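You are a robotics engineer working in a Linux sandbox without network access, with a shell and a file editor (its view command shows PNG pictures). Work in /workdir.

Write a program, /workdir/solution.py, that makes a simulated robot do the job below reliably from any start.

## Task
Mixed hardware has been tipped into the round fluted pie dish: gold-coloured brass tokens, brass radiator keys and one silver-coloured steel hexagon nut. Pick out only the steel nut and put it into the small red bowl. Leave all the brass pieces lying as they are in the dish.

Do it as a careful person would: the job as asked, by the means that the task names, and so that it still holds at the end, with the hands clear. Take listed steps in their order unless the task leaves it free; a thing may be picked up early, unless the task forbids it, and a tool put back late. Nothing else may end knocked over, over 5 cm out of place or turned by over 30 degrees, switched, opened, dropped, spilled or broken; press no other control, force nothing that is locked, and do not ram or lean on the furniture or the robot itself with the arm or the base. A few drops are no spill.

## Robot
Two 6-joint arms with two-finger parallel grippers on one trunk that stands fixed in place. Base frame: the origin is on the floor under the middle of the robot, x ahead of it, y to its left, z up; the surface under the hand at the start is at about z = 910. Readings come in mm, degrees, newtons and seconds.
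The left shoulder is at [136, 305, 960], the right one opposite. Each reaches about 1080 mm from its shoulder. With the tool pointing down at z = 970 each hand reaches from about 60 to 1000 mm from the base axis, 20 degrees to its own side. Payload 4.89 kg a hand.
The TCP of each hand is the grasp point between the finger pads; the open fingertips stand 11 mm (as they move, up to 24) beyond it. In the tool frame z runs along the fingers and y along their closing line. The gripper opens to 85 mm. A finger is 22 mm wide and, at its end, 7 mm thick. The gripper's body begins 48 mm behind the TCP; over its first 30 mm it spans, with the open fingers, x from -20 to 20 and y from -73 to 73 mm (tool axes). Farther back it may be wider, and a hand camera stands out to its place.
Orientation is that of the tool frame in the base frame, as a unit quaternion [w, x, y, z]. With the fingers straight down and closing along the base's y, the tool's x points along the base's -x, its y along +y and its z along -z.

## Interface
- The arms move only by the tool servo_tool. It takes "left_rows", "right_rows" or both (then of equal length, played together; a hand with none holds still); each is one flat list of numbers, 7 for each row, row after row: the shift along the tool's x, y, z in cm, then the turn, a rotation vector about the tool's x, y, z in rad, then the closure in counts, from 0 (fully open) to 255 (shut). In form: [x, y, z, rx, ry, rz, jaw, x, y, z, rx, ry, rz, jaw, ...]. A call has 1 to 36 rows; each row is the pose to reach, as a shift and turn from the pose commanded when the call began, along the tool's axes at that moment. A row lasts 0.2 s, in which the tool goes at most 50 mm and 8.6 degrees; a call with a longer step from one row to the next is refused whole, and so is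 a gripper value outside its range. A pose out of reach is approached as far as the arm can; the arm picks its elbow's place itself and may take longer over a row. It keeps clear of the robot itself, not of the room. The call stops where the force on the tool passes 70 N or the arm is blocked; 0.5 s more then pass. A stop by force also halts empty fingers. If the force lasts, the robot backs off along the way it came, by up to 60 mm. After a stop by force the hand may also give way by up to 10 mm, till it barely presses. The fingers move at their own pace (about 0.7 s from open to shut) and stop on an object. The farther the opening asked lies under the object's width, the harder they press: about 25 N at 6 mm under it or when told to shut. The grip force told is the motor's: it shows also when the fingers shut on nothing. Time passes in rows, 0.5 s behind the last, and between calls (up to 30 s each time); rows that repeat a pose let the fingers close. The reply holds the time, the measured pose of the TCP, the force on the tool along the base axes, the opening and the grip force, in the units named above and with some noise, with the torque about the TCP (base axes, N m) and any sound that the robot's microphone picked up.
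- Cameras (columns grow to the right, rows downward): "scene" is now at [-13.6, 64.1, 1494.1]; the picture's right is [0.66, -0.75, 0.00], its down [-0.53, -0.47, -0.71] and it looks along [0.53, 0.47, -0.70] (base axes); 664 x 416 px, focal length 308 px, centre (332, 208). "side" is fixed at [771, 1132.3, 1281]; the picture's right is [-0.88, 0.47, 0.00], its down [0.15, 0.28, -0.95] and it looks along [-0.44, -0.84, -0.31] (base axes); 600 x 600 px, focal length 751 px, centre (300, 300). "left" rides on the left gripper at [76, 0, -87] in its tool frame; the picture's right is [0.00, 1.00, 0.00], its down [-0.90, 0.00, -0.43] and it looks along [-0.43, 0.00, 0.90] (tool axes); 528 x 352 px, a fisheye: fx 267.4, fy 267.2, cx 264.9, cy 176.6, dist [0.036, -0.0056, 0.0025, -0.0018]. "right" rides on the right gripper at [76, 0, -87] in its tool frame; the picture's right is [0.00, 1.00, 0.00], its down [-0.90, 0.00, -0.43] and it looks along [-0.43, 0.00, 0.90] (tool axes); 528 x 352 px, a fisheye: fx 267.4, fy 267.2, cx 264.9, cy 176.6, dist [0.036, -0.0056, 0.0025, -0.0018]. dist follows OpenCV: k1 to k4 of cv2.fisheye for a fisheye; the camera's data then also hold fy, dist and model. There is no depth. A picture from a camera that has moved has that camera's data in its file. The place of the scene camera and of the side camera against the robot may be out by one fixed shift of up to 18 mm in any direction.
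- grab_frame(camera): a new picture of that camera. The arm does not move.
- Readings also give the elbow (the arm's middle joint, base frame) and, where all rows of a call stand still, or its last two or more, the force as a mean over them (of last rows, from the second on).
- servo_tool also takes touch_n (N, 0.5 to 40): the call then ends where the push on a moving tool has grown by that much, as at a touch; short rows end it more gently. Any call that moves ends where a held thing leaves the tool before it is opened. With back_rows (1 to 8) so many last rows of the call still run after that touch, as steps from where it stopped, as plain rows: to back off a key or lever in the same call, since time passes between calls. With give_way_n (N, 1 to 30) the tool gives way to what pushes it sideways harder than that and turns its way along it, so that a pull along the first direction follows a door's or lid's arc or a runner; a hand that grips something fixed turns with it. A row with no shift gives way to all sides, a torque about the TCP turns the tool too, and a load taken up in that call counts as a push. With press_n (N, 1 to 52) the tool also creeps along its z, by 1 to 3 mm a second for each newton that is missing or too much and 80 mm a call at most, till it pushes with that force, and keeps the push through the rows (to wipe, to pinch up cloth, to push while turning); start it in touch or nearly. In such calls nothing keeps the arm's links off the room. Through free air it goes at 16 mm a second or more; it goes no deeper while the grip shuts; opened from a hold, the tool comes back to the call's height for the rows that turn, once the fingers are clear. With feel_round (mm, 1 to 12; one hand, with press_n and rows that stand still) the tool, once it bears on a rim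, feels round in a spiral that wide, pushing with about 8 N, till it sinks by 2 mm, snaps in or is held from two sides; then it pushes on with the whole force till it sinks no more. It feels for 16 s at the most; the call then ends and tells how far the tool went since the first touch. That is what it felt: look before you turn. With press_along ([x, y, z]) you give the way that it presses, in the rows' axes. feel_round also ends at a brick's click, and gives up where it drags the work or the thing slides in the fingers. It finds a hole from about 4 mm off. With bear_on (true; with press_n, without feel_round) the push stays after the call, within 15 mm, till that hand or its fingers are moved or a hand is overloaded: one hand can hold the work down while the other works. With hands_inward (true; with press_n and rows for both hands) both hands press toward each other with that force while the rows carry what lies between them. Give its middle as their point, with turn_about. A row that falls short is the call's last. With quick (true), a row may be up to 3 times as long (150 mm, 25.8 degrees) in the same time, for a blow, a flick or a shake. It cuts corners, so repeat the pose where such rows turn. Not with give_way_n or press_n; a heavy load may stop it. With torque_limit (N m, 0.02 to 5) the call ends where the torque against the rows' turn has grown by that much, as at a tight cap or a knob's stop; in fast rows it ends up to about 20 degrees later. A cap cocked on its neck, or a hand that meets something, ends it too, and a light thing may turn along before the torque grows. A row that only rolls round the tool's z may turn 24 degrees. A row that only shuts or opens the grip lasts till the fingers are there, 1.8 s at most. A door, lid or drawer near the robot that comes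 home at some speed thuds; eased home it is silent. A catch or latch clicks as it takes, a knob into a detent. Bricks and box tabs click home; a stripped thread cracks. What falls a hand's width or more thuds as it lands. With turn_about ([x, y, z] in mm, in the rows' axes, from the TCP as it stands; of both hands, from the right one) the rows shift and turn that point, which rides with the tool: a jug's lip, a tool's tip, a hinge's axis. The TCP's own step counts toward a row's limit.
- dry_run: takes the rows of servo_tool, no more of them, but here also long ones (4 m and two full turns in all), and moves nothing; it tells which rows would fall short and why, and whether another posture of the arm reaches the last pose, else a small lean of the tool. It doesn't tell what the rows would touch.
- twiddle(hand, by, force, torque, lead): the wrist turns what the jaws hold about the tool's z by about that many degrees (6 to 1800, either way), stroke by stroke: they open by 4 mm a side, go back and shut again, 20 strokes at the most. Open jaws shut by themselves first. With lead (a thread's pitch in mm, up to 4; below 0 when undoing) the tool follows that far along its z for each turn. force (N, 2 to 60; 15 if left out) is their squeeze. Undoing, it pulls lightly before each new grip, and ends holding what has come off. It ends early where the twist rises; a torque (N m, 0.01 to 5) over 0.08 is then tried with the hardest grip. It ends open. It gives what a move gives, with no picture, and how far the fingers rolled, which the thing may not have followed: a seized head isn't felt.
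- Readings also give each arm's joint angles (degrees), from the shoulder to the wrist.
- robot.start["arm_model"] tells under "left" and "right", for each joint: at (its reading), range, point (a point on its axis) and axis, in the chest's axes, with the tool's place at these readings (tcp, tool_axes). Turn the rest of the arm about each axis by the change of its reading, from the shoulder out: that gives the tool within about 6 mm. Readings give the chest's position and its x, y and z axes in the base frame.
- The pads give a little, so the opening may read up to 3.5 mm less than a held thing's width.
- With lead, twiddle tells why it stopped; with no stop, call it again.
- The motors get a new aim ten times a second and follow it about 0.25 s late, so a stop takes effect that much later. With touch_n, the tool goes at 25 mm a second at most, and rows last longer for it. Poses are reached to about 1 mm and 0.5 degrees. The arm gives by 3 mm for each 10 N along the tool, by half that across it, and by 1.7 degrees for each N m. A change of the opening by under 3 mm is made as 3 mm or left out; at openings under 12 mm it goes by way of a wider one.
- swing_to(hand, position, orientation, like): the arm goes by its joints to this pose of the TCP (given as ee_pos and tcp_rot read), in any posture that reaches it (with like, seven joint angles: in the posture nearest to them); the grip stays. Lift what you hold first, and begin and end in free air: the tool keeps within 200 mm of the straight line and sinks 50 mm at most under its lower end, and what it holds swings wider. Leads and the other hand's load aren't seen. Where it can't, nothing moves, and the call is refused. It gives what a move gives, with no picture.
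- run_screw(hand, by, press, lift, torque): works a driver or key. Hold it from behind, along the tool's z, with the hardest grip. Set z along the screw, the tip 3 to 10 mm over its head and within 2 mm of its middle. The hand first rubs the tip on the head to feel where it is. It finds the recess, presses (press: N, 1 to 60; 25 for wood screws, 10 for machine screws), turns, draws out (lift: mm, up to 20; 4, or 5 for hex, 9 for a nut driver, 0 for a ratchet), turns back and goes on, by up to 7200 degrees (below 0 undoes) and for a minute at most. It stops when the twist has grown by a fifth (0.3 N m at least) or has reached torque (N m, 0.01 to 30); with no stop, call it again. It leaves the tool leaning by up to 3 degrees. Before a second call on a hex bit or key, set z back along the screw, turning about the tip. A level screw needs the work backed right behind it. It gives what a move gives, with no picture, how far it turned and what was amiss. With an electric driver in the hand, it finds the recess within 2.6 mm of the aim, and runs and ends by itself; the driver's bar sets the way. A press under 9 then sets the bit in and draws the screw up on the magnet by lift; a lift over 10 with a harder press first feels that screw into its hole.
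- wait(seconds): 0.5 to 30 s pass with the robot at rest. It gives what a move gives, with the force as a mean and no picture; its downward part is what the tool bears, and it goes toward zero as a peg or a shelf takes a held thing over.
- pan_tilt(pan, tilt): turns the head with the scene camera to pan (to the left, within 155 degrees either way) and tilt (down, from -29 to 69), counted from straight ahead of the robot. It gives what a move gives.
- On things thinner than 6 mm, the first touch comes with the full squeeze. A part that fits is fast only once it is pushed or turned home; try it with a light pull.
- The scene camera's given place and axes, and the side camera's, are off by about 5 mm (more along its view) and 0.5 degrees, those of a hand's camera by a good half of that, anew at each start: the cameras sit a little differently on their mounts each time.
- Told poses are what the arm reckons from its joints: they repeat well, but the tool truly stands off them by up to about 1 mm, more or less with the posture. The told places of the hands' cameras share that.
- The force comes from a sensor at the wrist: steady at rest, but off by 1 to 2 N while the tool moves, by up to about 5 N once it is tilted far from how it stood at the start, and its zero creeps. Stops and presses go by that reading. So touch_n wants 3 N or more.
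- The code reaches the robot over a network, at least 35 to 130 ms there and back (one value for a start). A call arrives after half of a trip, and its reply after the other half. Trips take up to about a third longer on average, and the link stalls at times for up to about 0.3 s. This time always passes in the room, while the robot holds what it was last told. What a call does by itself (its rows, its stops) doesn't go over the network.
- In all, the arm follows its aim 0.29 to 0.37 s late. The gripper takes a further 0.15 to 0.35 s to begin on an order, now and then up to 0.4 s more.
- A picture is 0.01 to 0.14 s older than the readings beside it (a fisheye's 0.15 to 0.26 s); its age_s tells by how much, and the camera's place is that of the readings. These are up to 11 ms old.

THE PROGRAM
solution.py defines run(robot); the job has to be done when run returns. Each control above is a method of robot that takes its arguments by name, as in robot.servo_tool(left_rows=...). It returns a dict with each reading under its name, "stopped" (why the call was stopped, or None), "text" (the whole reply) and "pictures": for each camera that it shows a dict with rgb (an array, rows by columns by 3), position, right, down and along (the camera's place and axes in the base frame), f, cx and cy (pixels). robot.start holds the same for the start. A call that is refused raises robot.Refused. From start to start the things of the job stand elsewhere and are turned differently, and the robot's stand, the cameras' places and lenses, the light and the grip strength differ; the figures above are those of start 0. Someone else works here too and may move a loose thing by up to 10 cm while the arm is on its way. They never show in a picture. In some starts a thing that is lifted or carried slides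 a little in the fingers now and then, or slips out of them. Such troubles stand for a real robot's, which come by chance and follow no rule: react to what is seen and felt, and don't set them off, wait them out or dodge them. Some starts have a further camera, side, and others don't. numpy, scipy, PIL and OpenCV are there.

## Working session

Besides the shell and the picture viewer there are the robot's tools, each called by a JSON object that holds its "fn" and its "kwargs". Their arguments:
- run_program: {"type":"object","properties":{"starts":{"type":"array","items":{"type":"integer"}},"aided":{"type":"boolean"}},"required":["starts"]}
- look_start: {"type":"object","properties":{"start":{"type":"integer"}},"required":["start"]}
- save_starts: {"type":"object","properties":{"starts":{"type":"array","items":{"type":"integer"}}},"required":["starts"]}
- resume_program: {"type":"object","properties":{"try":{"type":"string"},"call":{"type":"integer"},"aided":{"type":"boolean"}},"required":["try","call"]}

Start 0 reads:
clock: 0.0
left_ee_pos: [465.2, 525.9, 1204.8]
left_tcp_rot: [0.0, 0.0, 1.0, 0.0]
left_contact_force: [0.0, 0.0, 0.0]
left_ft_torque: [0.0, 0.0, 0.0]
left_opening: 85.3
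left_finger_force: 0.0
left_joint angles: [-33.3, -12.0, 0.0, 91.6, 79.5, 90.0, -33.3]
left_elbow: [-9.9, 364.9, 1376.0]
right_ee_pos: [386.0, 39.8, 1263.6]
right_tcp_rot: [0.0, 0.0, 1.0, 0.0]
right_contact_force: [0.0, 0.0, 0.0]
right_ft_torque: [0.0, 0.0, 0.0]
right_opening: 85.3
right_finger_force: 0.1
right_joint angles: [40.9, 10.4, 0.0, 60.6, 71.0, 90.0, 40.9]
right_elbow: [112.7, -365.2, 1377.7]
chest position: [0.0, 0.1, 959.8]
chest axes: [[1.0, 0.0, 0.0], [0.0, 1.0, 0.0], [0.0, 0.0, 1.0]]
head pan, tilt: [41.5, 44.8]
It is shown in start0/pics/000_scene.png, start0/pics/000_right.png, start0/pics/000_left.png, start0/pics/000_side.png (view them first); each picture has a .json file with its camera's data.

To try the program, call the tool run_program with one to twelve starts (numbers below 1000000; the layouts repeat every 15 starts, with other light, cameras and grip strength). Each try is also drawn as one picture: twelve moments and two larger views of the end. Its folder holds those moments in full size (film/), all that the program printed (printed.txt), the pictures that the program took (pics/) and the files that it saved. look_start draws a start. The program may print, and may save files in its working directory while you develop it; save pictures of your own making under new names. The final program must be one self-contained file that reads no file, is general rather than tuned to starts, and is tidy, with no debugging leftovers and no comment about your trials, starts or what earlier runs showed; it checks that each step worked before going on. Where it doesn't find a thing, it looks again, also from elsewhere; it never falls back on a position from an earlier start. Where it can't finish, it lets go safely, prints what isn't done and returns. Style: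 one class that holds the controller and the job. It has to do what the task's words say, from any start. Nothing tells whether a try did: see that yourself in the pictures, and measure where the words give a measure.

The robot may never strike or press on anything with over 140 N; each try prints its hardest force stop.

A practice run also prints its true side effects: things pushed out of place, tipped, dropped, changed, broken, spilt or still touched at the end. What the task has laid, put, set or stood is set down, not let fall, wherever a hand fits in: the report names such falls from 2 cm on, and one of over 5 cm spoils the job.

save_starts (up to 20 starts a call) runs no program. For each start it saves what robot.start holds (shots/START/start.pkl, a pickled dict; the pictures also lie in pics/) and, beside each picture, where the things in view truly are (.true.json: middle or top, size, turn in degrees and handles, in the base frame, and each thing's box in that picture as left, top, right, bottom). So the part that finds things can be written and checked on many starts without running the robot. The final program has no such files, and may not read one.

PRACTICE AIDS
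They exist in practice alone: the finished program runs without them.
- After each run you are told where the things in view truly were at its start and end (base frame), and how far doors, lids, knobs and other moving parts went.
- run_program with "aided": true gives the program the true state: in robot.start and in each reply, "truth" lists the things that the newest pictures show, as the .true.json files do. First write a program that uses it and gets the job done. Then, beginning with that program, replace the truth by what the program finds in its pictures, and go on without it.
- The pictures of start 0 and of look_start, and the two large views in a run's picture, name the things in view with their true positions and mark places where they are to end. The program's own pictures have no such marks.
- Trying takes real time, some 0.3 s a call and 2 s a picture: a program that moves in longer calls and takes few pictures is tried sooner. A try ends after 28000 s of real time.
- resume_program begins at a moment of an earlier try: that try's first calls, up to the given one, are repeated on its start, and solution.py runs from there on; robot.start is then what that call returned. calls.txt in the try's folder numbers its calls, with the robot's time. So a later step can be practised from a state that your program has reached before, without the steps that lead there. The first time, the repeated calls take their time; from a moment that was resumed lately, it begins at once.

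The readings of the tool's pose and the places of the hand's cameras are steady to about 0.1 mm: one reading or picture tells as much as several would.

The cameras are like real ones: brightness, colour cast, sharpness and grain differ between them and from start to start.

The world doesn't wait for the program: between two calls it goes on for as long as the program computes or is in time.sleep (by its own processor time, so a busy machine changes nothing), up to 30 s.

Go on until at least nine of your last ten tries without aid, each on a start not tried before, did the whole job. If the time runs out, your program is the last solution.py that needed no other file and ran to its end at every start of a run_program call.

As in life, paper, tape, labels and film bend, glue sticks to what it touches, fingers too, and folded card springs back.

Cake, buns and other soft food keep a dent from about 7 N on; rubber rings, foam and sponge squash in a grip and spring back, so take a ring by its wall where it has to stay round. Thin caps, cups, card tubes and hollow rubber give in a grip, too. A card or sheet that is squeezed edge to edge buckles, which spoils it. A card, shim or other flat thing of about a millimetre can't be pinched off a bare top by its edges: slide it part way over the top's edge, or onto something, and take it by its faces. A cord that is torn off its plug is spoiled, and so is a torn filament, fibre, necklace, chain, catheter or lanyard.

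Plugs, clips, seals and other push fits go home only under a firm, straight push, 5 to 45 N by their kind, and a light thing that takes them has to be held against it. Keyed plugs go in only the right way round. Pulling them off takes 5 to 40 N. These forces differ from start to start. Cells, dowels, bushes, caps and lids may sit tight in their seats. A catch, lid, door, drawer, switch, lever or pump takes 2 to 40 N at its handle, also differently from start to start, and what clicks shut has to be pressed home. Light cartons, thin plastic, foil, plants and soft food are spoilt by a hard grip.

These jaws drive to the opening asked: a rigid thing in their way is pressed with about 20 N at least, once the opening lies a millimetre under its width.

```bash
cd /workdir; ls -laR . | head -60; cat start0/pics/*.json | head -150; nproc
```

```text
.:
total 16
drwxr-xr-x  4 agent agent 4096 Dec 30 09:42 .
drwxr-xr-x 22 root  root  4096 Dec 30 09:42 ..
drwxr-xr-x  2 agent agent 4096 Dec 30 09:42 pics
drwxr-xr-x  3 agent agent 4096 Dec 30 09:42 start0

./pics:
total 8
drwxr-xr-x 2 agent agent 4096 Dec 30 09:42 .
drwxr-xr-x 4 agent agent 4096 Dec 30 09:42 ..

./start0:
total 12
drwxr-xr-x 3 agent agent 4096 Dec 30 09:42 .
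drwxr-xr-x 4 agent agent 4096 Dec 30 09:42 ..
drwxr-xr-x 2 agent agent 4096 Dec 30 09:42 pics

./start0/pics:
total 1536
drwxr-xr-x 2 agent agent   4096 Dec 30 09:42 .
drwxr-xr-x 3 agent agent   4096 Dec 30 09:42 ..
-rw-r--r-- 1 agent agent    270 Jan  1  1970 000_left.json
-rw-r--r-- 1 agent agent 323937 Jan  1  1970 000_left.png
-rw-r--r-- 1 agent agent    268 Jan  1  1970 000_right.json
-rw-r--r-- 1 agent agent 258198 Jan  1  1970 000_right.png
-rw-r--r-- 1 agent agent    193 Jan  1  1970 000_scene.json
-rw-r--r-- 1 agent agent 424392 Jan  1  1970 000_scene.png
-rw-r--r-- 1 agent agent    197 Jan  1  1970 000_side.json
-rw-r--r-- 1 agent agent 532149 Jan  1  1970 000_side.png
{"position": [389.1, 526.5, 1291.6], "right": [-0.0001, 1.0, 0.0004], "down": [0.9022, -0.0001, 0.4313], "along": [0.4313, 0.0004, -0.9022], "f": 267.4, "cx": 264.9, "cy": 176.6, "fy": 267.2, "dist": [0.036, -0.0056, 0.0025, -0.0018], "model": "fisheye", "age_s": 0.189}{"position": [310.1, 38.3, 1349.5], "right": [-0.0007, 1.0, 0.0009], "down": [0.9019, 0.0002, 0.4318], "along": [0.4318, 0.0012, -0.9019], "f": 267.4, "cx": 264.9, "cy": 176.6, "fy": 267.2, "dist": [0.036, -0.0056, 0.0025, -0.0018], "model": "fisheye", "age_s": 0.216}{"position": [-13.6, 64.1, 1494.1], "right": [0.6629, -0.7487, 0.0], "down": [-0.5279, -0.4673, -0.7092], "along": [0.531, 0.4701, -0.705], "f": 307.6, "cx": 332.0, "cy": 208.0, "age_s": 0.034}{"position": [771.0, 1132.3, 1281.0], "right": [-0.8844, 0.4668, 0.0], "down": [0.1469, 0.2784, -0.9492], "along": [-0.4431, -0.8394, -0.3148], "f": 751.2, "cx": 300.0, "cy": 300.0, "age_s": 0.043}2
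```

View /workdir/start0/pics/000_scene.png

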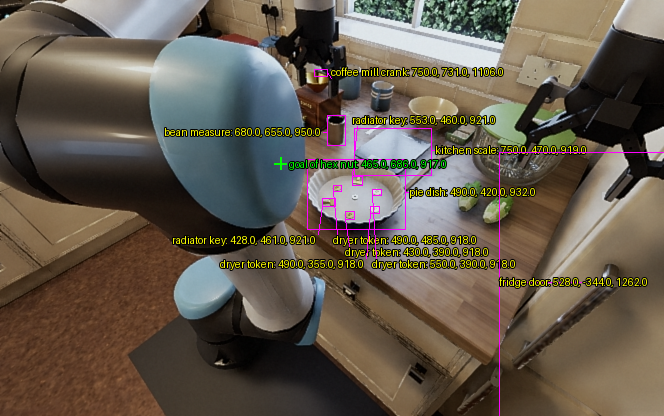

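View /workdir/start0/pics/000_right.png

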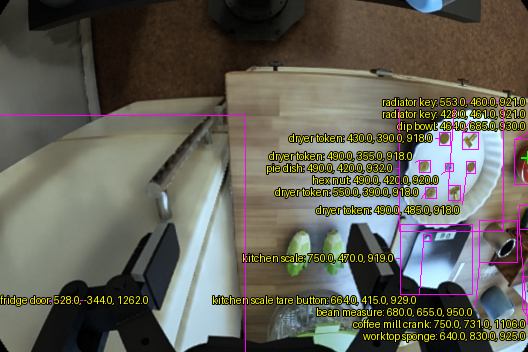

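View /workdir/start0/pics/000_left.png

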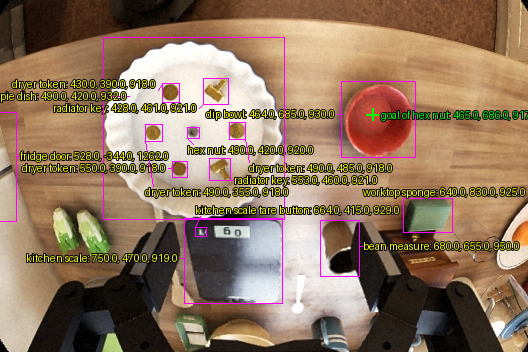

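View /workdir/start0/pics/000_side.png

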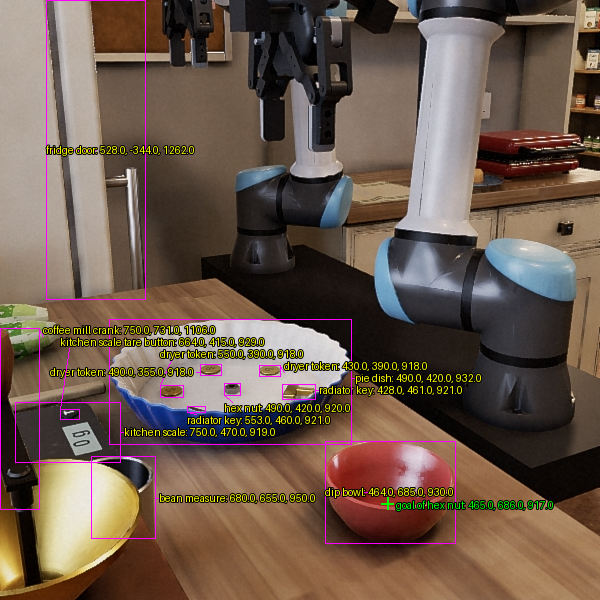

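{"fn": "save_starts", "kwargs": {"starts": [0,1,2,3,4,5,6,7,8,9,10,11,12,13,14,15,16,17,18,19]}}

```text
shots/0: start.pkl, pics/000_scene.true.json, pics/000_right.true.json, pics/000_left.true.json, pics/000_side.true.json
shots/1: start.pkl, pics/000_scene.true.json, pics/000_right.true.json, pics/000_left.true.json, pics/000_side.true.json
shots/2: start.pkl, pics/000_scene.true.json, pics/000_right.true.json, pics/000_left.true.json, pics/000_side.true.json
shots/3: start.pkl, pics/000_scene.true.json, pics/000_right.true.json, pics/000_left.true.json, pics/000_side.true.json
shots/4: start.pkl, pics/000_scene.true.json, pics/000_right.true.json, pics/000_left.true.json, pics/000_side.true.json
shots/5: start.pkl, pics/000_scene.true.json, pics/000_right.true.json, pics/000_left.true.json, pics/000_side.true.json
shots/6: start.pkl, pics/000_scene.true.json, pics/000_right.true.json, pics/000_left.true.json, pics/000_side.true.json
shots/7: start.pkl, pics/000_scene.true.json, pics/000_right.true.json, pics/000_left.true.json, pics/000_side.true.json
shots/8: start.pkl, pics/000_scene.true.json, pics/000_right.true.json, pics/000_left.true.json, pics/000_side.true.json
shots/9: start.pkl, pics/000_scene.true.json, pics/000_right.true.json, pics/000_left.true.json, pics/000_side.true.json
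shots/10: start.pkl, pics/000_scene.true.json, pics/000_right.true.json, pics/000_left.true.json, pics/000_side.true.json
shots/11: start.pkl, pics/000_scene.true.json, pics/000_right.true.json, pics/000_left.true.json, pics/000_side.true.json
shots/12: start.pkl, pics/000_scene.true.json, pics/000_right.true.json, pics/000_left.true.json, pics/000_side.true.json
shots/13: start.pkl, pics/000_scene.true.json, pics/000_right.true.json, pics/000_left.true.json, pics/000_side.true.json
shots/14: start.pkl, pics/000_scene.true.json, pics/000_right.true.json, pics/000_left.true.json, pics/000_side.true.json
shots/15: start.pkl, pics/000_scene.true.json, pics/000_right.true.json, pics/000_left.true.json, pics/000_side.true.json
shots/16: start.pkl, pics/000_scene.true.json, pics/000_right.true.json, pics/000_left.true.json, pics/000_side.true.json
shots/17: start.pkl, pics/000_scene.true.json, pics/000_right.true.json, pics/000_left.true.json, pics/000_side.true.json
shots/18: start.pkl, pics/000_scene.true.json, pics/000_right.true.json, pics/000_left.true.json, pics/000_side.true.json
shots/19: start.pkl, pics/000_scene.true.json, pics/000_right.true.json, pics/000_left.true.json, pics/000_side.true.json
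```

```bash
cd /workdir; ls shots/0 shots/0/pics; cat shots/0/pics/000_left.true.json; python -c "
import pickle
s=pickle.load(open('shots/0/start.pkl','rb'))
for k,v in s.items():
    if k=='pictures':
        for c,p in v.items(): print(c,{a:(b if a!='rgb' else b.shape) for a,b in p.items()})
    else: print(k,repr(v))
"
```

```text
shots/0:
pics
start.pkl

shots/0/pics:
000_left.json
000_left.png
000_left.true.json
000_right.json
000_right.png
000_right.true.json
000_scene.json
000_scene.png
000_scene.true.json
000_side.json
000_side.png
000_side.true.json
{"time_s": 0.0, "things": [{"name": "hex nut", "centre": [490.0, 420.0, 920.0], "size": [17.0, 17.0, 6.0], "yaw": 0.0, "tilt": 0, "foot_top_z": [917.0, 923.0], "box": [187, 127, 199, 138]}, {"name": "dip bowl", "centre": [464.0, 685.0, 930.0], "size": [101.0, 102.0, 41.0], "yaw": -143.0, "tilt": 0, "foot_top_z": [910.0, 951.0], "box": [341, 81, 415, 157]}, {"name": "dryer token", "centre": [490.0, 485.0, 918.0], "size": [25.0, 25.0, 3.0], "yaw": 0.0, "tilt": 0, "foot_top_z": [917.0, 920.0], "box": [229, 122, 245, 139]}, {"name": "radiator key", "centre": [428.0, 461.0, 921.0], "size": [33.0, 28.0, 8.0], "yaw": 140.0, "tilt": 0, "foot_top_z": [917.0, 925.0], "box": [203, 78, 228, 104]}, {"name": "pie dish", "centre": [490.0, 420.0, 932.0], "size": [252.0, 254.0, 45.0], "yaw": 0.0, "tilt": 0, "foot_top_z": [910.0, 955.0], "box": [103, 37, 284, 219]}, {"name": "radiator key", "centre": [553.0, 460.0, 921.0], "size": [33.0, 28.0, 8.0], "yaw": 30.0, "tilt": 0, "foot_top_z": [917.0, 925.0], "box": [209, 158, 230, 180]}, {"name": "dryer token", "centre": [430.0, 390.0, 918.0], "size": [25.0, 25.0, 3.0], "yaw": 0.0, "tilt": 0, "foot_top_z": [917.0, 920.0], "box": [162, 83, 179, 102]}, {"name": "dryer token", "centre": [550.0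, 390.0, 918.0], "size": [25.0, 25.0, 3.0], "yaw": 0.0, "tilt": 0, "foot_top_z": [917.0, 920.0], "box": [172, 161, 187, 177]}, {"name": "dryer token", "centre": [490.0, 355.0, 918.0], "size": [25.0, 25.0, 3.0], "yaw": 0.0, "tilt": 0, "foot_top_z": [917.0, 920.0], "box": [145, 124, 162, 141]}, {"name": "kitchen scale tare button", "centre": [664.0, 415.0, 929.0], "handles": [[664.0, 415.0, 931.0]], "moves": "slides", "axis": [0.0, 0.0, -1.0], "now": -0.0, "shut_open": [0.0, 2.0], "box": [195, 227, 206, 236]}, {"name": "bean measure", "centre": [680.0, 655.0, 950.0], "size": [60.0, 60.0, 80.0], "yaw": 0.0, "tilt": 0, "foot_top_z": [910.0, 990.0], "box": [320, 220, 359, 276]}, {"name": "coffee mill crank", "centre": [750.0, 731.0, 1106.0], "handles": [[750.0, 715.0, 1116.0]], "moves": "turns", "axis": [0.0, 0.0, -1.0], "pivot": [750.0, 800.0, 1088.0], "now": -0.0, "shut_open": [0.0, 360.0]}, {"name": "kitchen scale", "centre": [750.0, 470.0, 919.0], "size": [170.0, 220.0, 18.0], "yaw": -90.0, "tilt": 0, "foot_top_z": [910.0, 928.0], "box": [184, 218, 282, 303]}, {"name": "fridge door", "centre": [528.0, -344.0, 1262.0], "handles": [[447.0, -90.0, 924.0]], "moves": "turns", "axis": [0.0, 0.0, 1.0], "pivot": [517.0, -633.0, 1265.0], "now": 0.0, "shut_open": [0.0, 112.0], "box": [-49, 112, 16, 221]}, {"name": "worktop sponge", "centre": [640.0, 830.0, 925.0], "corners": [[666.0, 871.0, 929.0], [614.0, 871.0, 931.0], [614.0, 789.0, 929.0], [666.0, 789.0, 931.0]], "top_z": 940.0, "box": [403, 198, 452, 232]}]}stopped None
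text 'clock: 0.0\nleft_ee_pos: [465.2, 525.9, 1204.8]\nleft_tcp_rot: [0.0, 0.0, 1.0, 0.0]\nleft_contact_force: [0.0, 0.0, 0.0]\nleft_ft_torque: [0.0, 0.0, 0.0]\nleft_opening: 85.3\nleft_finger_force: 0.0\nleft_joint angles: [-33.3, -12.0, 0.0, 91.6, 79.5, 90.0, -33.3]\nleft_elbow: [-9.9, 364.9, 1376.0]\nright_ee_pos: [386.0, 39.8, 1263.6]\nright_tcp_rot: [0.0, 0.0, 1.0, 0.0]\nright_contact_force: [0.0, 0.0, 0.0]\nright_ft_torque: [0.0, 0.0, 0.0]\nright_opening: 85.3\nright_finger_force: 0.1\nright_joint angles: [40.9, 10.4, 0.0, 60.6, 71.0, 90.0, 40.9]\nright_elbow: [112.7, -365.2, 1377.7]\nchest position: [0.0, 0.1, 959.8]\nchest axes: [[1.0, 0.0, 0.0], [0.0, 1.0, 0.0], [0.0, 0.0, 1.0]]\nhead pan, tilt: [41.5, 44.8]'
clock 0.0
left_ee_pos [465.2, 525.9, 1204.8]
left_tcp_rot [0.0, 0.0, 1.0, 0.0]
left_contact_force [0.0, 0.0, 0.0]
left_ft_torque [0.0, 0.0, 0.0]
left_opening 85.3
left_finger_force 0.0
left_joint angles [-33.3, -12.0, 0.0, 91.6, 79.5, 90.0, -33.3]
left_elbow [-9.9, 364.9, 1376.0]
right_ee_pos [386.0, 39.8, 1263.6]
right_tcp_rot [0.0, 0.0, 1.0, 0.0]
right_contact_force [0.0, 0.0, 0.0]
right_ft_torque [0.0, 0.0, 0.0]
right_opening 85.3
right_finger_force 0.1
right_joint angles [40.9, 10.4, 0.0, 60.6, 71.0, 90.0, 40.9]
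right_elbow [112.7, -365.2, 1377.7]
chest position [0.0, 0.1, 959.8]
chest axes [[1.0, 0.0, 0.0], [0.0, 1.0, 0.0], [0.0, 0.0, 1.0]]
head pan, tilt [41.5, 44.8]
scene {'position': array([ -13.6,   64.1, 1494.1]), 'right': array([ 0.6629, -0.7487,  0.    ]), 'down': array([-0.5279, -0.4673, -0.7092]), 'along': array([ 0.531 ,  0.4701, -0.705 ]), 'f': 307.6, 'cx': 332.0, 'cy': 208.0, 'age_s': 0.034, 'rgb': (416, 664, 3)}
right {'position': array([ 310.1,   38.3, 1349.5]), 'right': array([-7.e-04,  1.e+00,  9.e-04]), 'down': array([9.019e-01, 2.000e-04, 4.318e-01]), 'along': array([ 0.4318,  0.0012, -0.9019]), 'f': 267.4, 'cx': 264.9, 'cy': 176.6, 'fy': 267.2, 'dist': array([ 0.036 , -0.0056,  0.0025, -0.0018]), 'model': 'fisheye', 'age_s': 0.216, 'rgb': (352, 528, 3)}
left {'position': array([ 389.1,  526.5, 1291.6]), 'right': array([-1.e-04,  1.e+00,  4.e-04]), 'down': array([ 9.022e-01, -1.000e-04,  4.313e-01]), 'along': array([ 4.313e-01,  4.000e-04, -9.022e-01]), 'f': 267.4, 'cx': 264.9, 'cy': 176.6, 'fy': 267.2, 'dist': array([ 0.036 , -0.0056,  0.0025, -0.0018]), 'model': 'fisheye', 'age_s': 0.189, 'rgb': (352, 528, 3)}
side {'position': array([ 771. , 1132.3, 1281. ]), 'right': array([-0.8844,  0.4668,  0.    ]), 'down': array([ 0.1469,  0.2784, -0.9492]), 'along': array([-0.4431, -0.8394, -0.3148]), 'f': 751.2, 'cx': 300.0, 'cy': 300.0, 'age_s': 0.043, 'rgb': (600, 600, 3)}
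arm_model {'left': {'at': [-33.31, -12.03, 0.0, 91.57, 79.52, 89.99, -33.31], 'range': [[-170.0, 170.0], [-95.0, 112.0], [0.0, 0.0], [2.0, 164.0], [-66.0, 273.0], [-170.0, 170.0], [-175.0, 175.0]], 'point': [[60.0, 420.0, 0.0], [135.8, 304.7, 0.0], [135.8, 304.7, 0.0], [-10.2, 365.5, 415.7], [312.0, 577.2, 486.8], [381.7, 471.0, 486.8], [465.3, 525.9, 386.8]], 'axis': [[0.0, 0.0, -1.0], [-0.5491, 0.8357, 0.0], [0.0, 0.0, 0.0], [-0.5491, 0.8357, 0.0], [0.5491, -0.8357, 0.0], [0.8357, 0.5491, -0.0003], [0.0001, 0.0004, 1.0]], 'slides': [False, False, False, False, False, False, False], 'tcp': [465.2, 525.9, 244.8], 'tool_axes': [[-1.0, 0.0001, 0.0001], [0.0001, 1.0, -0.0004], [-0.0001, -0.0004, -1.0]]}, 'right': {'at': [40.91, 10.38, 0.0, 60.62, 71.03, 90.01, 40.88], 'range': [[-170.0, 170.0], [-95.0, 112.0], [0.0, 0.0], [2.0, 164.0], [-66.0, 273.0], [-170.0, 170.0], [-175.0, 175.0]], 'point': [[60.0, -420.0, 0.0], [-30.4, -315.7, 0.0], [-30.4, -315.7, 0.0], [113.3, -364.6, 418.0], [393.4, -121.8, 545.6], [310.2, -25.8, 545.6], [385.9, 39.7, 445.7]], 'axis': [[0.0, 0.0, 1.0], [-0.6549, 0.7557, 0.0], [0.0, 0.0, 0.0], [-0.6549, 0.7557, 0.0], [0.6549, -0.7557, 0.0], [-0.7557, -0.6549, -0.0003], [0.0003, 0.0001, -1.0]], 'slides': [False, False, False, False, False, False, False], 'tcp': [385.9, 39.7, 303.6], 'tool_axes': [[-1.0, -0.0005, -0.0003], [-0.0005, 1.0, 0.0001], [0.0003, 0.0001, -1.0]]}}
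```

```bash
cd /workdir; cat > ov.py <<'E'
import pickle,json,glob,numpy as np
for i in range(20):
    s=pickle.load(open(f'shots/{i}/start.pkl','rb'))
    T={}
    for f in glob.glob(f'shots/{i}/pics/*.true.json'):
        d=json.load(open(f))
        if i==0 and 'left' in f: print(type(d))
        for t in (d if isinstance(d,list) else d.get('things',d)):
            T[json.dumps({k:v for k,v in t.items() if 'box' not in k})]=t
    print(i,s['left_ee_pos'],s['left_tcp_rot'],s['right_ee_pos'],s['right_tcp_rot'],s.get('head pan, tilt'),{c:(p['rgb'].shape,p['f']) for c,p in s['pictures'].items()})
    for k in T:
        if any(w in k for w in ['nut','bowl','dish']): print('   ',k)
E
python ov.py
```

```text
<class 'dict'>
0 [465.2, 525.9, 1204.8] [0.0, 0.0, 1.0, 0.0] [386.0, 39.8, 1263.6] [0.0, 0.0, 1.0, 0.0] [41.5, 44.8] {'scene': ((416, 664, 3), 307.6), 'right': ((352, 528, 3), 267.4), 'left': ((352, 528, 3), 267.4), 'side': ((600, 600, 3), 751.2)}
    {"name": "hex nut", "centre": [490.0, 420.0, 920.0], "size": [17.0, 17.0, 6.0], "yaw": 0.0, "tilt": 0, "foot_top_z": [917.0, 923.0]}
    {"name": "dip bowl", "centre": [464.0, 685.0, 930.0], "size": [101.0, 102.0, 41.0], "yaw": -143.0, "tilt": 0, "foot_top_z": [910.0, 951.0]}
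    {"name": "pie dish", "centre": [490.0, 420.0, 932.0], "size": [252.0, 254.0, 45.0], "yaw": 0.0, "tilt": 0, "foot_top_z": [910.0, 955.0]}
1 [371.3, 114.1, 1251.4] [0.0, -0.002, 1.0, -0.001] [337.1, -192.7, 1194.8] [-0.001, -0.001, 1.0, 0.001] [-2.5, 40.3] {'scene': ((416, 664, 3), 271.1), 'right': ((352, 528, 3), 267.4), 'left': ((352, 528, 3), 267.4), 'side': ((600, 600, 3), 748.2)}
    {"name": "hex nut", "centre": [679.0, -85.0, 920.0], "size": [17.0, 17.0, 6.0], "yaw": -45.0, "tilt": 0, "foot_top_z": [917.0, 923.0]}
    {"name": "dip bowl", "centre": [837.0, 37.0, 930.0], "size": [101.0, 102.0, 41.0], "yaw": 138.0, "tilt": 0, "foot_top_z": [910.0, 951.0]}
2 [506.9, 238.9, 1201.8] [0.0, -0.001, 1.0, 0.0] [419.2, -221.4, 1191.7] [0.0, -0.001, 1.0, 0.001] [15.6, 32.9] {'scene': ((416, 664, 3), 316.6), 'right': ((352, 528, 3), 267.4), 'left': ((352, 528, 3), 267.4), 'side': ((600, 600, 3), 748.0)}
    {"name": "hex nut", "centre": [644.0, -120.0, 920.0], "size": [17.0, 17.0, 6.0], "yaw": -45.0, "tilt": 0, "foot_top_z": [917.0, 923.0]}
    {"name": "dip bowl", "centre": [847.0, 114.0, 930.0], "size": [101.0, 102.0, 41.0], "yaw": -36.0, "tilt": 0, "foot_top_z": [910.0, 951.0]}
    {"name": "pie dish", "centre": [644.0, -120.0, 932.0], "size": [252.0, 254.0, 45.0], "yaw": -45.0, "tilt": 0, "foot_top_z": [910.0, 955.0]}
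3 [517.0, 217.1, 1168.3] [0.0, 0.0, 1.0, 0.0] [445.7, -163.6, 1213.5] [0.0, 0.001, 1.0, 0.0] [-3.6, 38.9] {'scene': ((416, 664, 3), 252.8), 'right': ((352, 528, 3), 267.4), 'left': ((352, 528, 3), 267.4), 'side': ((600, 600, 3), 741.4)}
    {"name": "hex nut", "centre": [643.0, -120.0, 920.0], "size": [17.0, 17.0, 6.0], "yaw": -45.0, "tilt": 0, "foot_top_z": [917.0, 923.0]}
    {"name": "dip bowl", "centre": [880.0, 101.0, 930.0], "size": [101.0, 102.0, 41.0], "yaw": 165.0, "tilt": 0, "foot_top_z": [910.0, 951.0]}
    {"name": "pie dish", "centre": [643.0, -120.0, 932.0], "size": [252.0, 254.0, 45.0], "yaw": -45.0, "tilt": 0, "foot_top_z": [910.0, 955.0]}
4 [489.7, 272.9, 1165.1] [-0.001, 0.0, 1.0, 0.0] [375.5, -98.9, 1244.8] [0.001, 0.0, 1.0, 0.0] [-12.5, 28.6] {'scene': ((416, 664, 3), 287.9), 'right': ((352, 528, 3), 267.4), 'left': ((352, 528, 3), 267.4), 'side': ((600, 600, 3), 816.2)}
    {"name": "hex nut", "centre": [643.0, -120.0, 920.0], "size": [17.0, 17.0, 6.0], "yaw": -45.0, "tilt": 0, "foot_top_z": [917.0, 923.0]}
    {"name": "dip bowl", "centre": [951.0, 243.0, 930.0], "size": [101.0, 102.0, 41.0], "yaw": -123.0, "tilt": 0, "foot_top_z": [910.0, 951.0]}
    {"name": "pie dish", "centre": [643.0, -120.0, 932.0], "size": [252.0, 254.0, 45.0], "yaw": -45.0, "tilt": 0, "foot_top_z": [910.0, 955.0]}
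5 [422.9, 215.1, 1254.9] [0.0, 0.0, 1.0, 0.0] [352.6, -161.7, 1239.8] [0.0, -0.001, 1.0, 0.0] [-0.4, 31.6] {'scene': ((416, 664, 3), 301.9), 'right': ((352, 528, 3), 267.4), 'left': ((352, 528, 3), 267.4), 'side': ((600, 600, 3), 714.4)}
    {"name": "hex nut", "centre": [679.0, -85.0, 920.0], "size": [17.0, 17.0, 6.0], "yaw": -45.0, "tilt": 0, "foot_top_z": [917.0, 923.0]}
    {"name": "dip bowl", "centre": [842.0, 51.0, 930.0], "size": [101.0, 102.0, 41.0], "yaw": -143.0, "tilt": 0, "foot_top_z": [910.0, 951.0]}
6 [496.3, 260.4, 1172.0] [0.0, 0.0, 1.0, -0.001] [364.9, -132.5, 1260.6] [0.0, 0.0, 1.0, 0.0] [-10.8, 46.0] {'scene': ((416, 664, 3), 265.7), 'right': ((352, 528, 3), 267.4), 'left': ((352, 528, 3), 267.4), 'side': ((600, 600, 3), 824.2)}
    {"name": "hex nut", "centre": [679.0, -85.0, 920.0], "size": [17.0, 17.0, 6.0], "yaw": -45.0, "tilt": 0, "foot_top_z": [917.0, 923.0]}
    {"name": "dip bowl", "centre": [928.0, 127.0, 930.0], "size": [101.0, 102.0, 41.0], "yaw": 83.0, "tilt": 0, "foot_top_z": [910.0, 951.0]}
7 [480.5, 288.5, 1235.4] [-0.001, 0.0, 1.0, 0.0] [438.0, -182.3, 1263.8] [0.001, 0.0, 1.0, 0.001] [16.5, 33.8] {'scene': ((416, 664, 3), 315.9), 'right': ((352, 528, 3), 267.4), 'left': ((352, 528, 3), 267.4), 'side': ((600, 600, 3), 708.3)}
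    {"name": "hex nut", "centre": [679.0, -85.0, 920.0], "size": [17.0, 17.0, 6.0], "yaw": -45.0, "tilt": 0, "foot_top_z": [917.0, 923.0]}
    {"name": "dip bowl", "centre": [955.0, 198.0, 930.0], "size": [101.0, 102.0, 41.0], "yaw": -11.0, "tilt": 0, "foot_top_z": [910.0, 951.0]}
    {"name": "pie dish", "centre": [679.0, -85.0, 932.0], "size": [252.0, 254.0, 45.0], "yaw": -45.0, "tilt": 0, "foot_top_z": [910.0, 955.0]}
8 [522.5, 203.5, 1186.6] [0.0, -0.001, 1.0, 0.0] [454.8, -135.9, 1271.5] [0.0, 0.0, 1.0, 0.001] [5.6, 32.5] {'scene': ((416, 664, 3), 300.9), 'right': ((352, 528, 3), 267.4), 'left': ((352, 528, 3), 267.4), 'side': ((600, 600, 3), 710.6)}
    {"name": "hex nut", "centre": [714.0, -49.0, 920.0], "size": [17.0, 17.0, 6.0], "yaw": -45.0, "tilt": 0, "foot_top_z": [917.0, 923.0]}
    {"name": "dip bowl", "centre": [913.0, 90.0, 930.0], "size": [101.0, 102.0, 41.0], "yaw": -125.0, "tilt": 0, "foot_top_z": [910.0, 951.0]}
    {"name": "pie dish", "centre": [714.0, -49.0, 932.0], "size": [252.0, 254.0, 45.0], "yaw": -45.0, "tilt": 0, "foot_top_z": [910.0, 955.0]}
9 [435.8, 186.7, 1259.1] [0.0, 0.0, 1.0, 0.0] [520.7, -207.7, 1181.3] [0.0, -0.001, 1.0, 0.0] [7.8, 40.4] {'scene': ((416, 664, 3), 261.7), 'right': ((352, 528, 3), 267.4), 'left': ((352, 528, 3), 267.4), 'side': ((600, 600, 3), 706.9)}
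    {"name": "hex nut", "centre": [643.0, -120.0, 920.0], "size": [17.0, 17.0, 6.0], "yaw": -45.0, "tilt": 0, "foot_top_z": [917.0, 923.0]}
    {"name": "dip bowl", "centre": [854.0, 136.0, 930.0], "size": [101.0, 102.0, 41.0], "yaw": 170.0, "tilt": 0, "foot_top_z": [910.0, 951.0]}
    {"name": "pie dish", "centre": [643.0, -120.0, 932.0], "size": [252.0, 254.0, 45.0], "yaw": -45.0, "tilt": 0, "foot_top_z": [910.0, 955.0]}
    {"name": "bowl cupboard drawer", "centre": [592.0, -241.0, 755.0], "handles": [[440.0, -89.0, 776.0]], "moves": "slides", "axis": [-0.71, 0.71, 0.0], "now": 0.0, "shut_open": [0.0, 400.0]}
10 [371.5, 112.9, 1253.6] [0.001, 0.0, 1.0, 0.0] [339.8, -187.4, 1186.3] [-0.001, -0.001, 1.0, 0.001] [11.8, 43.6] {'scene': ((416, 664, 3), 302.6), 'right': ((352, 528, 3), 267.4), 'left': ((352, 528, 3), 267.4), 'side': ((600, 600, 3), 776.4)}
    {"name": "hex nut", "centre": [679.0, -85.0, 920.0], "size": [17.0, 17.0, 6.0], "yaw": -45.0, "tilt": 0, "foot_top_z": [917.0, 923.0]}
    {"name": "dip bowl", "centre": [911.0, 32.0, 930.0], "size": [101.0, 102.0, 41.0], "yaw": 156.0, "tilt": 0, "foot_top_z": [910.0, 951.0]}
    {"name": "pie dish", "centre": [679.0, -85.0, 932.0], "size": [252.0, 254.0, 45.0], "yaw": -45.0, "tilt": 0, "foot_top_z": [910.0, 955.0]}
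11 [453.1, 138.8, 1233.5] [-0.001, 0.001, 1.0, 0.002] [515.6, -219.1, 1212.2] [0.0, 0.0, 1.0, 0.0] [5.7, 47.2] {'scene': ((416, 664, 3), 292.1), 'right': ((352, 528, 3), 267.4), 'left': ((352, 528, 3), 267.4), 'side': ((600, 600, 3), 739.7)}
    {"name": "hex nut", "centre": [643.0, -120.0, 920.0], "size": [17.0, 17.0, 6.0], "yaw": -45.0, "tilt": 0, "foot_top_z": [917.0, 923.0]}
    {"name": "dip bowl", "centre": [826.0, 107.0, 930.0], "size": [101.0, 102.0, 41.0], "yaw": 159.0, "tilt": 0, "foot_top_z": [910.0, 951.0]}
    {"name": "pie dish", "centre": [643.0, -120.0, 932.0], "size": [252.0, 254.0, 45.0], "yaw": -45.0, "tilt": 0, "foot_top_z": [910.0, 955.0]}
12 [480.2, 289.1, 1209.7] [0.0, 0.0, 1.0, 0.0] [455.4, -133.5, 1226.6] [0.001, 0.0, 1.0, -0.001] [22.1, 41.4] {'scene': ((416, 664, 3), 313.9), 'right': ((352, 528, 3), 267.4), 'left': ((352, 528, 3), 267.4), 'side': ((600, 600, 3), 763.7)}
    {"name": "hex nut", "centre": [679.0, -85.0, 920.0], "size": [17.0, 17.0, 6.0], "yaw": -45.0, "tilt": 0, "foot_top_z": [917.0, 923.0]}
    {"name": "dip bowl", "centre": [837.0, 177.0, 930.0], "size": [101.0, 102.0, 41.0], "yaw": 86.0, "tilt": 0, "foot_top_z": [910.0, 951.0]}
    {"name": "pie dish", "centre": [679.0, -85.0, 932.0], "size": [252.0, 254.0, 45.0], "yaw": -45.0, "tilt": 0, "foot_top_z": [910.0, 955.0]}
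13 [497.8, 257.6, 1195.2] [0.0, 0.001, 1.0, 0.0] [340.9, -184.3, 1212.1] [0.0, -0.002, 1.0, 0.001] [-4.7, 41.5] {'scene': ((416, 664, 3), 314.4), 'right': ((352, 528, 3), 267.4), 'left': ((352, 528, 3), 267.4), 'side': ((600, 600, 3), 750.8)}
    {"name": "hex nut", "centre": [679.0, -85.0, 920.0], "size": [17.0, 17.0, 6.0], "yaw": -45.0, "tilt": 0, "foot_top_z": [917.0, 923.0]}
    {"name": "dip bowl", "centre": [913.0, 77.0, 930.0], "size": [101.0, 102.0, 41.0], "yaw": -50.0, "tilt": 0, "foot_top_z": [910.0, 951.0]}
14 [512.5, 227.1, 1213.9] [0.0, 0.0, 1.0, 0.0] [545.3, -133.1, 1233.5] [0.0, -0.001, 1.0, 0.0] [-5.5, 44.9] {'scene': ((416, 664, 3), 335.0), 'right': ((352, 528, 3), 267.4), 'left': ((352, 528, 3), 267.4), 'side': ((600, 600, 3), 645.2)}
    {"name": "hex nut", "centre": [714.0, -49.0, 920.0], "size": [17.0, 17.0, 6.0], "yaw": -45.0, "tilt": 0, "foot_top_z": [917.0, 923.0]}
    {"name": "dip bowl", "centre": [826.0, 223.0, 930.0], "size": [101.0, 102.0, 41.0], "yaw": -44.0, "tilt": 0, "foot_top_z": [910.0, 951.0]}
    {"name": "pie dish", "centre": [714.0, -49.0, 932.0], "size": [252.0, 254.0, 45.0], "yaw": -45.0, "tilt": 0, "foot_top_z": [910.0, 955.0]}
15 [495.7, 603.0, 1187.6] [0.0, 0.0, 1.0, 0.0] [384.0, 54.2, 1262.5] [0.0, 0.0, 1.0, 0.0] [50.0, 40.9] {'scene': ((416, 664, 3), 338.1), 'right': ((352, 528, 3), 267.4), 'left': ((352, 528, 3), 267.4), 'side': ((600, 600, 3), 824.2)}
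    {"name": "hex nut", "centre": [490.0, 420.0, 920.0], "size": [17.0, 17.0, 6.0], "yaw": 0.0, "tilt": 0, "foot_top_z": [917.0, 923.0]}
    {"name": "dip bowl", "centre": [464.0, 685.0, 930.0], "size": [101.0, 102.0, 41.0], "yaw": -143.0, "tilt": 0, "foot_top_z": [910.0, 951.0]}
    {"name": "pie dish", "centre": [490.0, 420.0, 932.0], "size": [252.0, 254.0, 45.0], "yaw": 0.0, "tilt": 0, "foot_top_z": [910.0, 955.0]}
16 [514.3, 223.0, 1182.2] [-0.001, -0.001, 1.0, 0.001] [352.4, -163.9, 1188.8] [0.0, 0.0, 1.0, 0.0] [-7.6, 37.5] {'scene': ((416, 664, 3), 315.6), 'right': ((352, 528, 3), 267.4), 'left': ((352, 528, 3), 267.4), 'side': ((600, 600, 3), 737.0)}
    {"name": "hex nut", "centre": [679.0, -85.0, 920.0], "size": [17.0, 17.0, 6.0], "yaw": -45.0, "tilt": 0, "foot_top_z": [917.0, 923.0]}
    {"name": "dip bowl", "centre": [837.0, 37.0, 930.0], "size": [101.0, 102.0, 41.0], "yaw": 138.0, "tilt": 0, "foot_top_z": [910.0, 951.0]}
    {"name": "pie dish", "centre": [679.0, -85.0, 932.0], "size": [252.0, 254.0, 45.0], "yaw": -45.0, "tilt": 0, "foot_top_z": [910.0, 955.0]}
17 [523.3, 199.8, 1190.4] [-0.001, 0.0, 1.0, -0.001] [450.3, -148.7, 1199.1] [0.0, 0.0, 1.0, 0.0] [14.1, 36.9] {'scene': ((416, 664, 3), 261.3), 'right': ((352, 528, 3), 267.4), 'left': ((352, 528, 3), 267.4), 'side': ((600, 600, 3), 781.4)}
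    {"name": "hex nut", "centre": [643.0, -120.0, 920.0], "size": [17.0, 17.0, 6.0], "yaw": -45.0, "tilt": 0, "foot_top_z": [917.0, 923.0]}
    {"name": "dip bowl", "centre": [847.0, 114.0, 930.0], "size": [101.0, 102.0, 41.0], "yaw": -36.0, "tilt": 0, "foot_top_z": [910.0, 951.0]}
    {"name": "pie dish", "centre": [643.0, -120.0, 932.0], "size": [252.0, 254.0, 45.0], "yaw": -45.0, "tilt": 0, "foot_top_z": [910.0, 955.0]}
18 [369.1, 119.6, 1245.2] [0.0, 0.0, 1.0, 0.0] [509.3, -234.2, 1166.6] [0.0, 0.0, 1.0, 0.0] [-8.7, 30.2] {'scene': ((416, 664, 3), 260.6), 'right': ((352, 528, 3), 267.4), 'left': ((352, 528, 3), 267.4), 'side': ((600, 600, 3), 742.6)}
    {"name": "hex nut", "centre": [643.0, -120.0, 920.0], "size": [17.0, 17.0, 6.0], "yaw": -45.0, "tilt": 0, "foot_top_z": [917.0, 923.0]}
    {"name": "dip bowl", "centre": [880.0, 101.0, 930.0], "size": [101.0, 102.0, 41.0], "yaw": 165.0, "tilt": 0, "foot_top_z": [910.0, 951.0]}
    {"name": "pie dish", "centre": [643.0, -120.0, 932.0], "size": [252.0, 254.0, 45.0], "yaw": -45.0, "tilt": 0, "foot_top_z": [910.0, 955.0]}
    {"name": "bowl cupboard drawer", "centre": [592.0, -241.0, 755.0], "handles": [[440.0, -89.0, 776.0]], "moves": "slides", "axis": [-0.71, 0.71, 0.0], "now": 0.0, "shut_open": [0.0, 400.0]}
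19 [518.2, 214.7, 1165.9] [0.001, 0.001, 1.0, 0.002] [446.2, -160.7, 1228.5] [0.0, 0.0, 1.0, 0.0] [5.8, 41.4] {'scene': ((416, 664, 3), 295.0), 'right': ((352, 528, 3), 267.4), 'left': ((352, 528, 3), 267.4), 'side': ((600, 600, 3), 824.2)}
    {"name": "hex nut", "centre": [643.0, -120.0, 920.0], "size": [17.0, 17.0, 6.0], "yaw": -45.0, "tilt": 0, "foot_top_z": [917.0, 923.0]}
    {"name": "dip bowl", "centre": [951.0, 243.0, 930.0], "size": [101.0, 102.0, 41.0], "yaw": -123.0, "tilt": 0, "foot_top_z": [910.0, 951.0]}
    {"name": "pie dish", "centre": [643.0, -120.0, 932.0], "size": [252.0, 254.0, 45.0], "yaw": -45.0, "tilt": 0, "foot_top_z": [910.0, 955.0]}
```

```bash
cd /workdir; cat > mont.py <<'E'
import pickle,cv2,numpy as np,sys
def sheet(ids,name):
    rows=[]
    for i in ids:
        s=pickle.load(open(f'shots/{i}/start.pkl','rb'))
        ims=[]
        for c in ['scene','left','right','side']:
            im=s['pictures'][c]['rgb']
            h=352
            im=cv2.resize(im,(int(im.shape[1]*h/im.shape[0]),h),interpolation=cv2.INTER_AREA)
            ims.append(im)
        r=np.ascontiguousarray(np.hstack(ims)[:,:,::-1])
        cv2.putText(r,str(i),(5,25),0,0.9,(0,255,255),2)
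        rows.append(r)
    cv2.imwrite(name,np.vstack(rows))
sheet([1,2,3,4],'m1.png');sheet([5,6,7,8],'m2.png');sheet([9,10,11,12],'m3.png');sheet([13,14,15,16],'m4.png')
E
python mont.py
```

```text
(no output)
```

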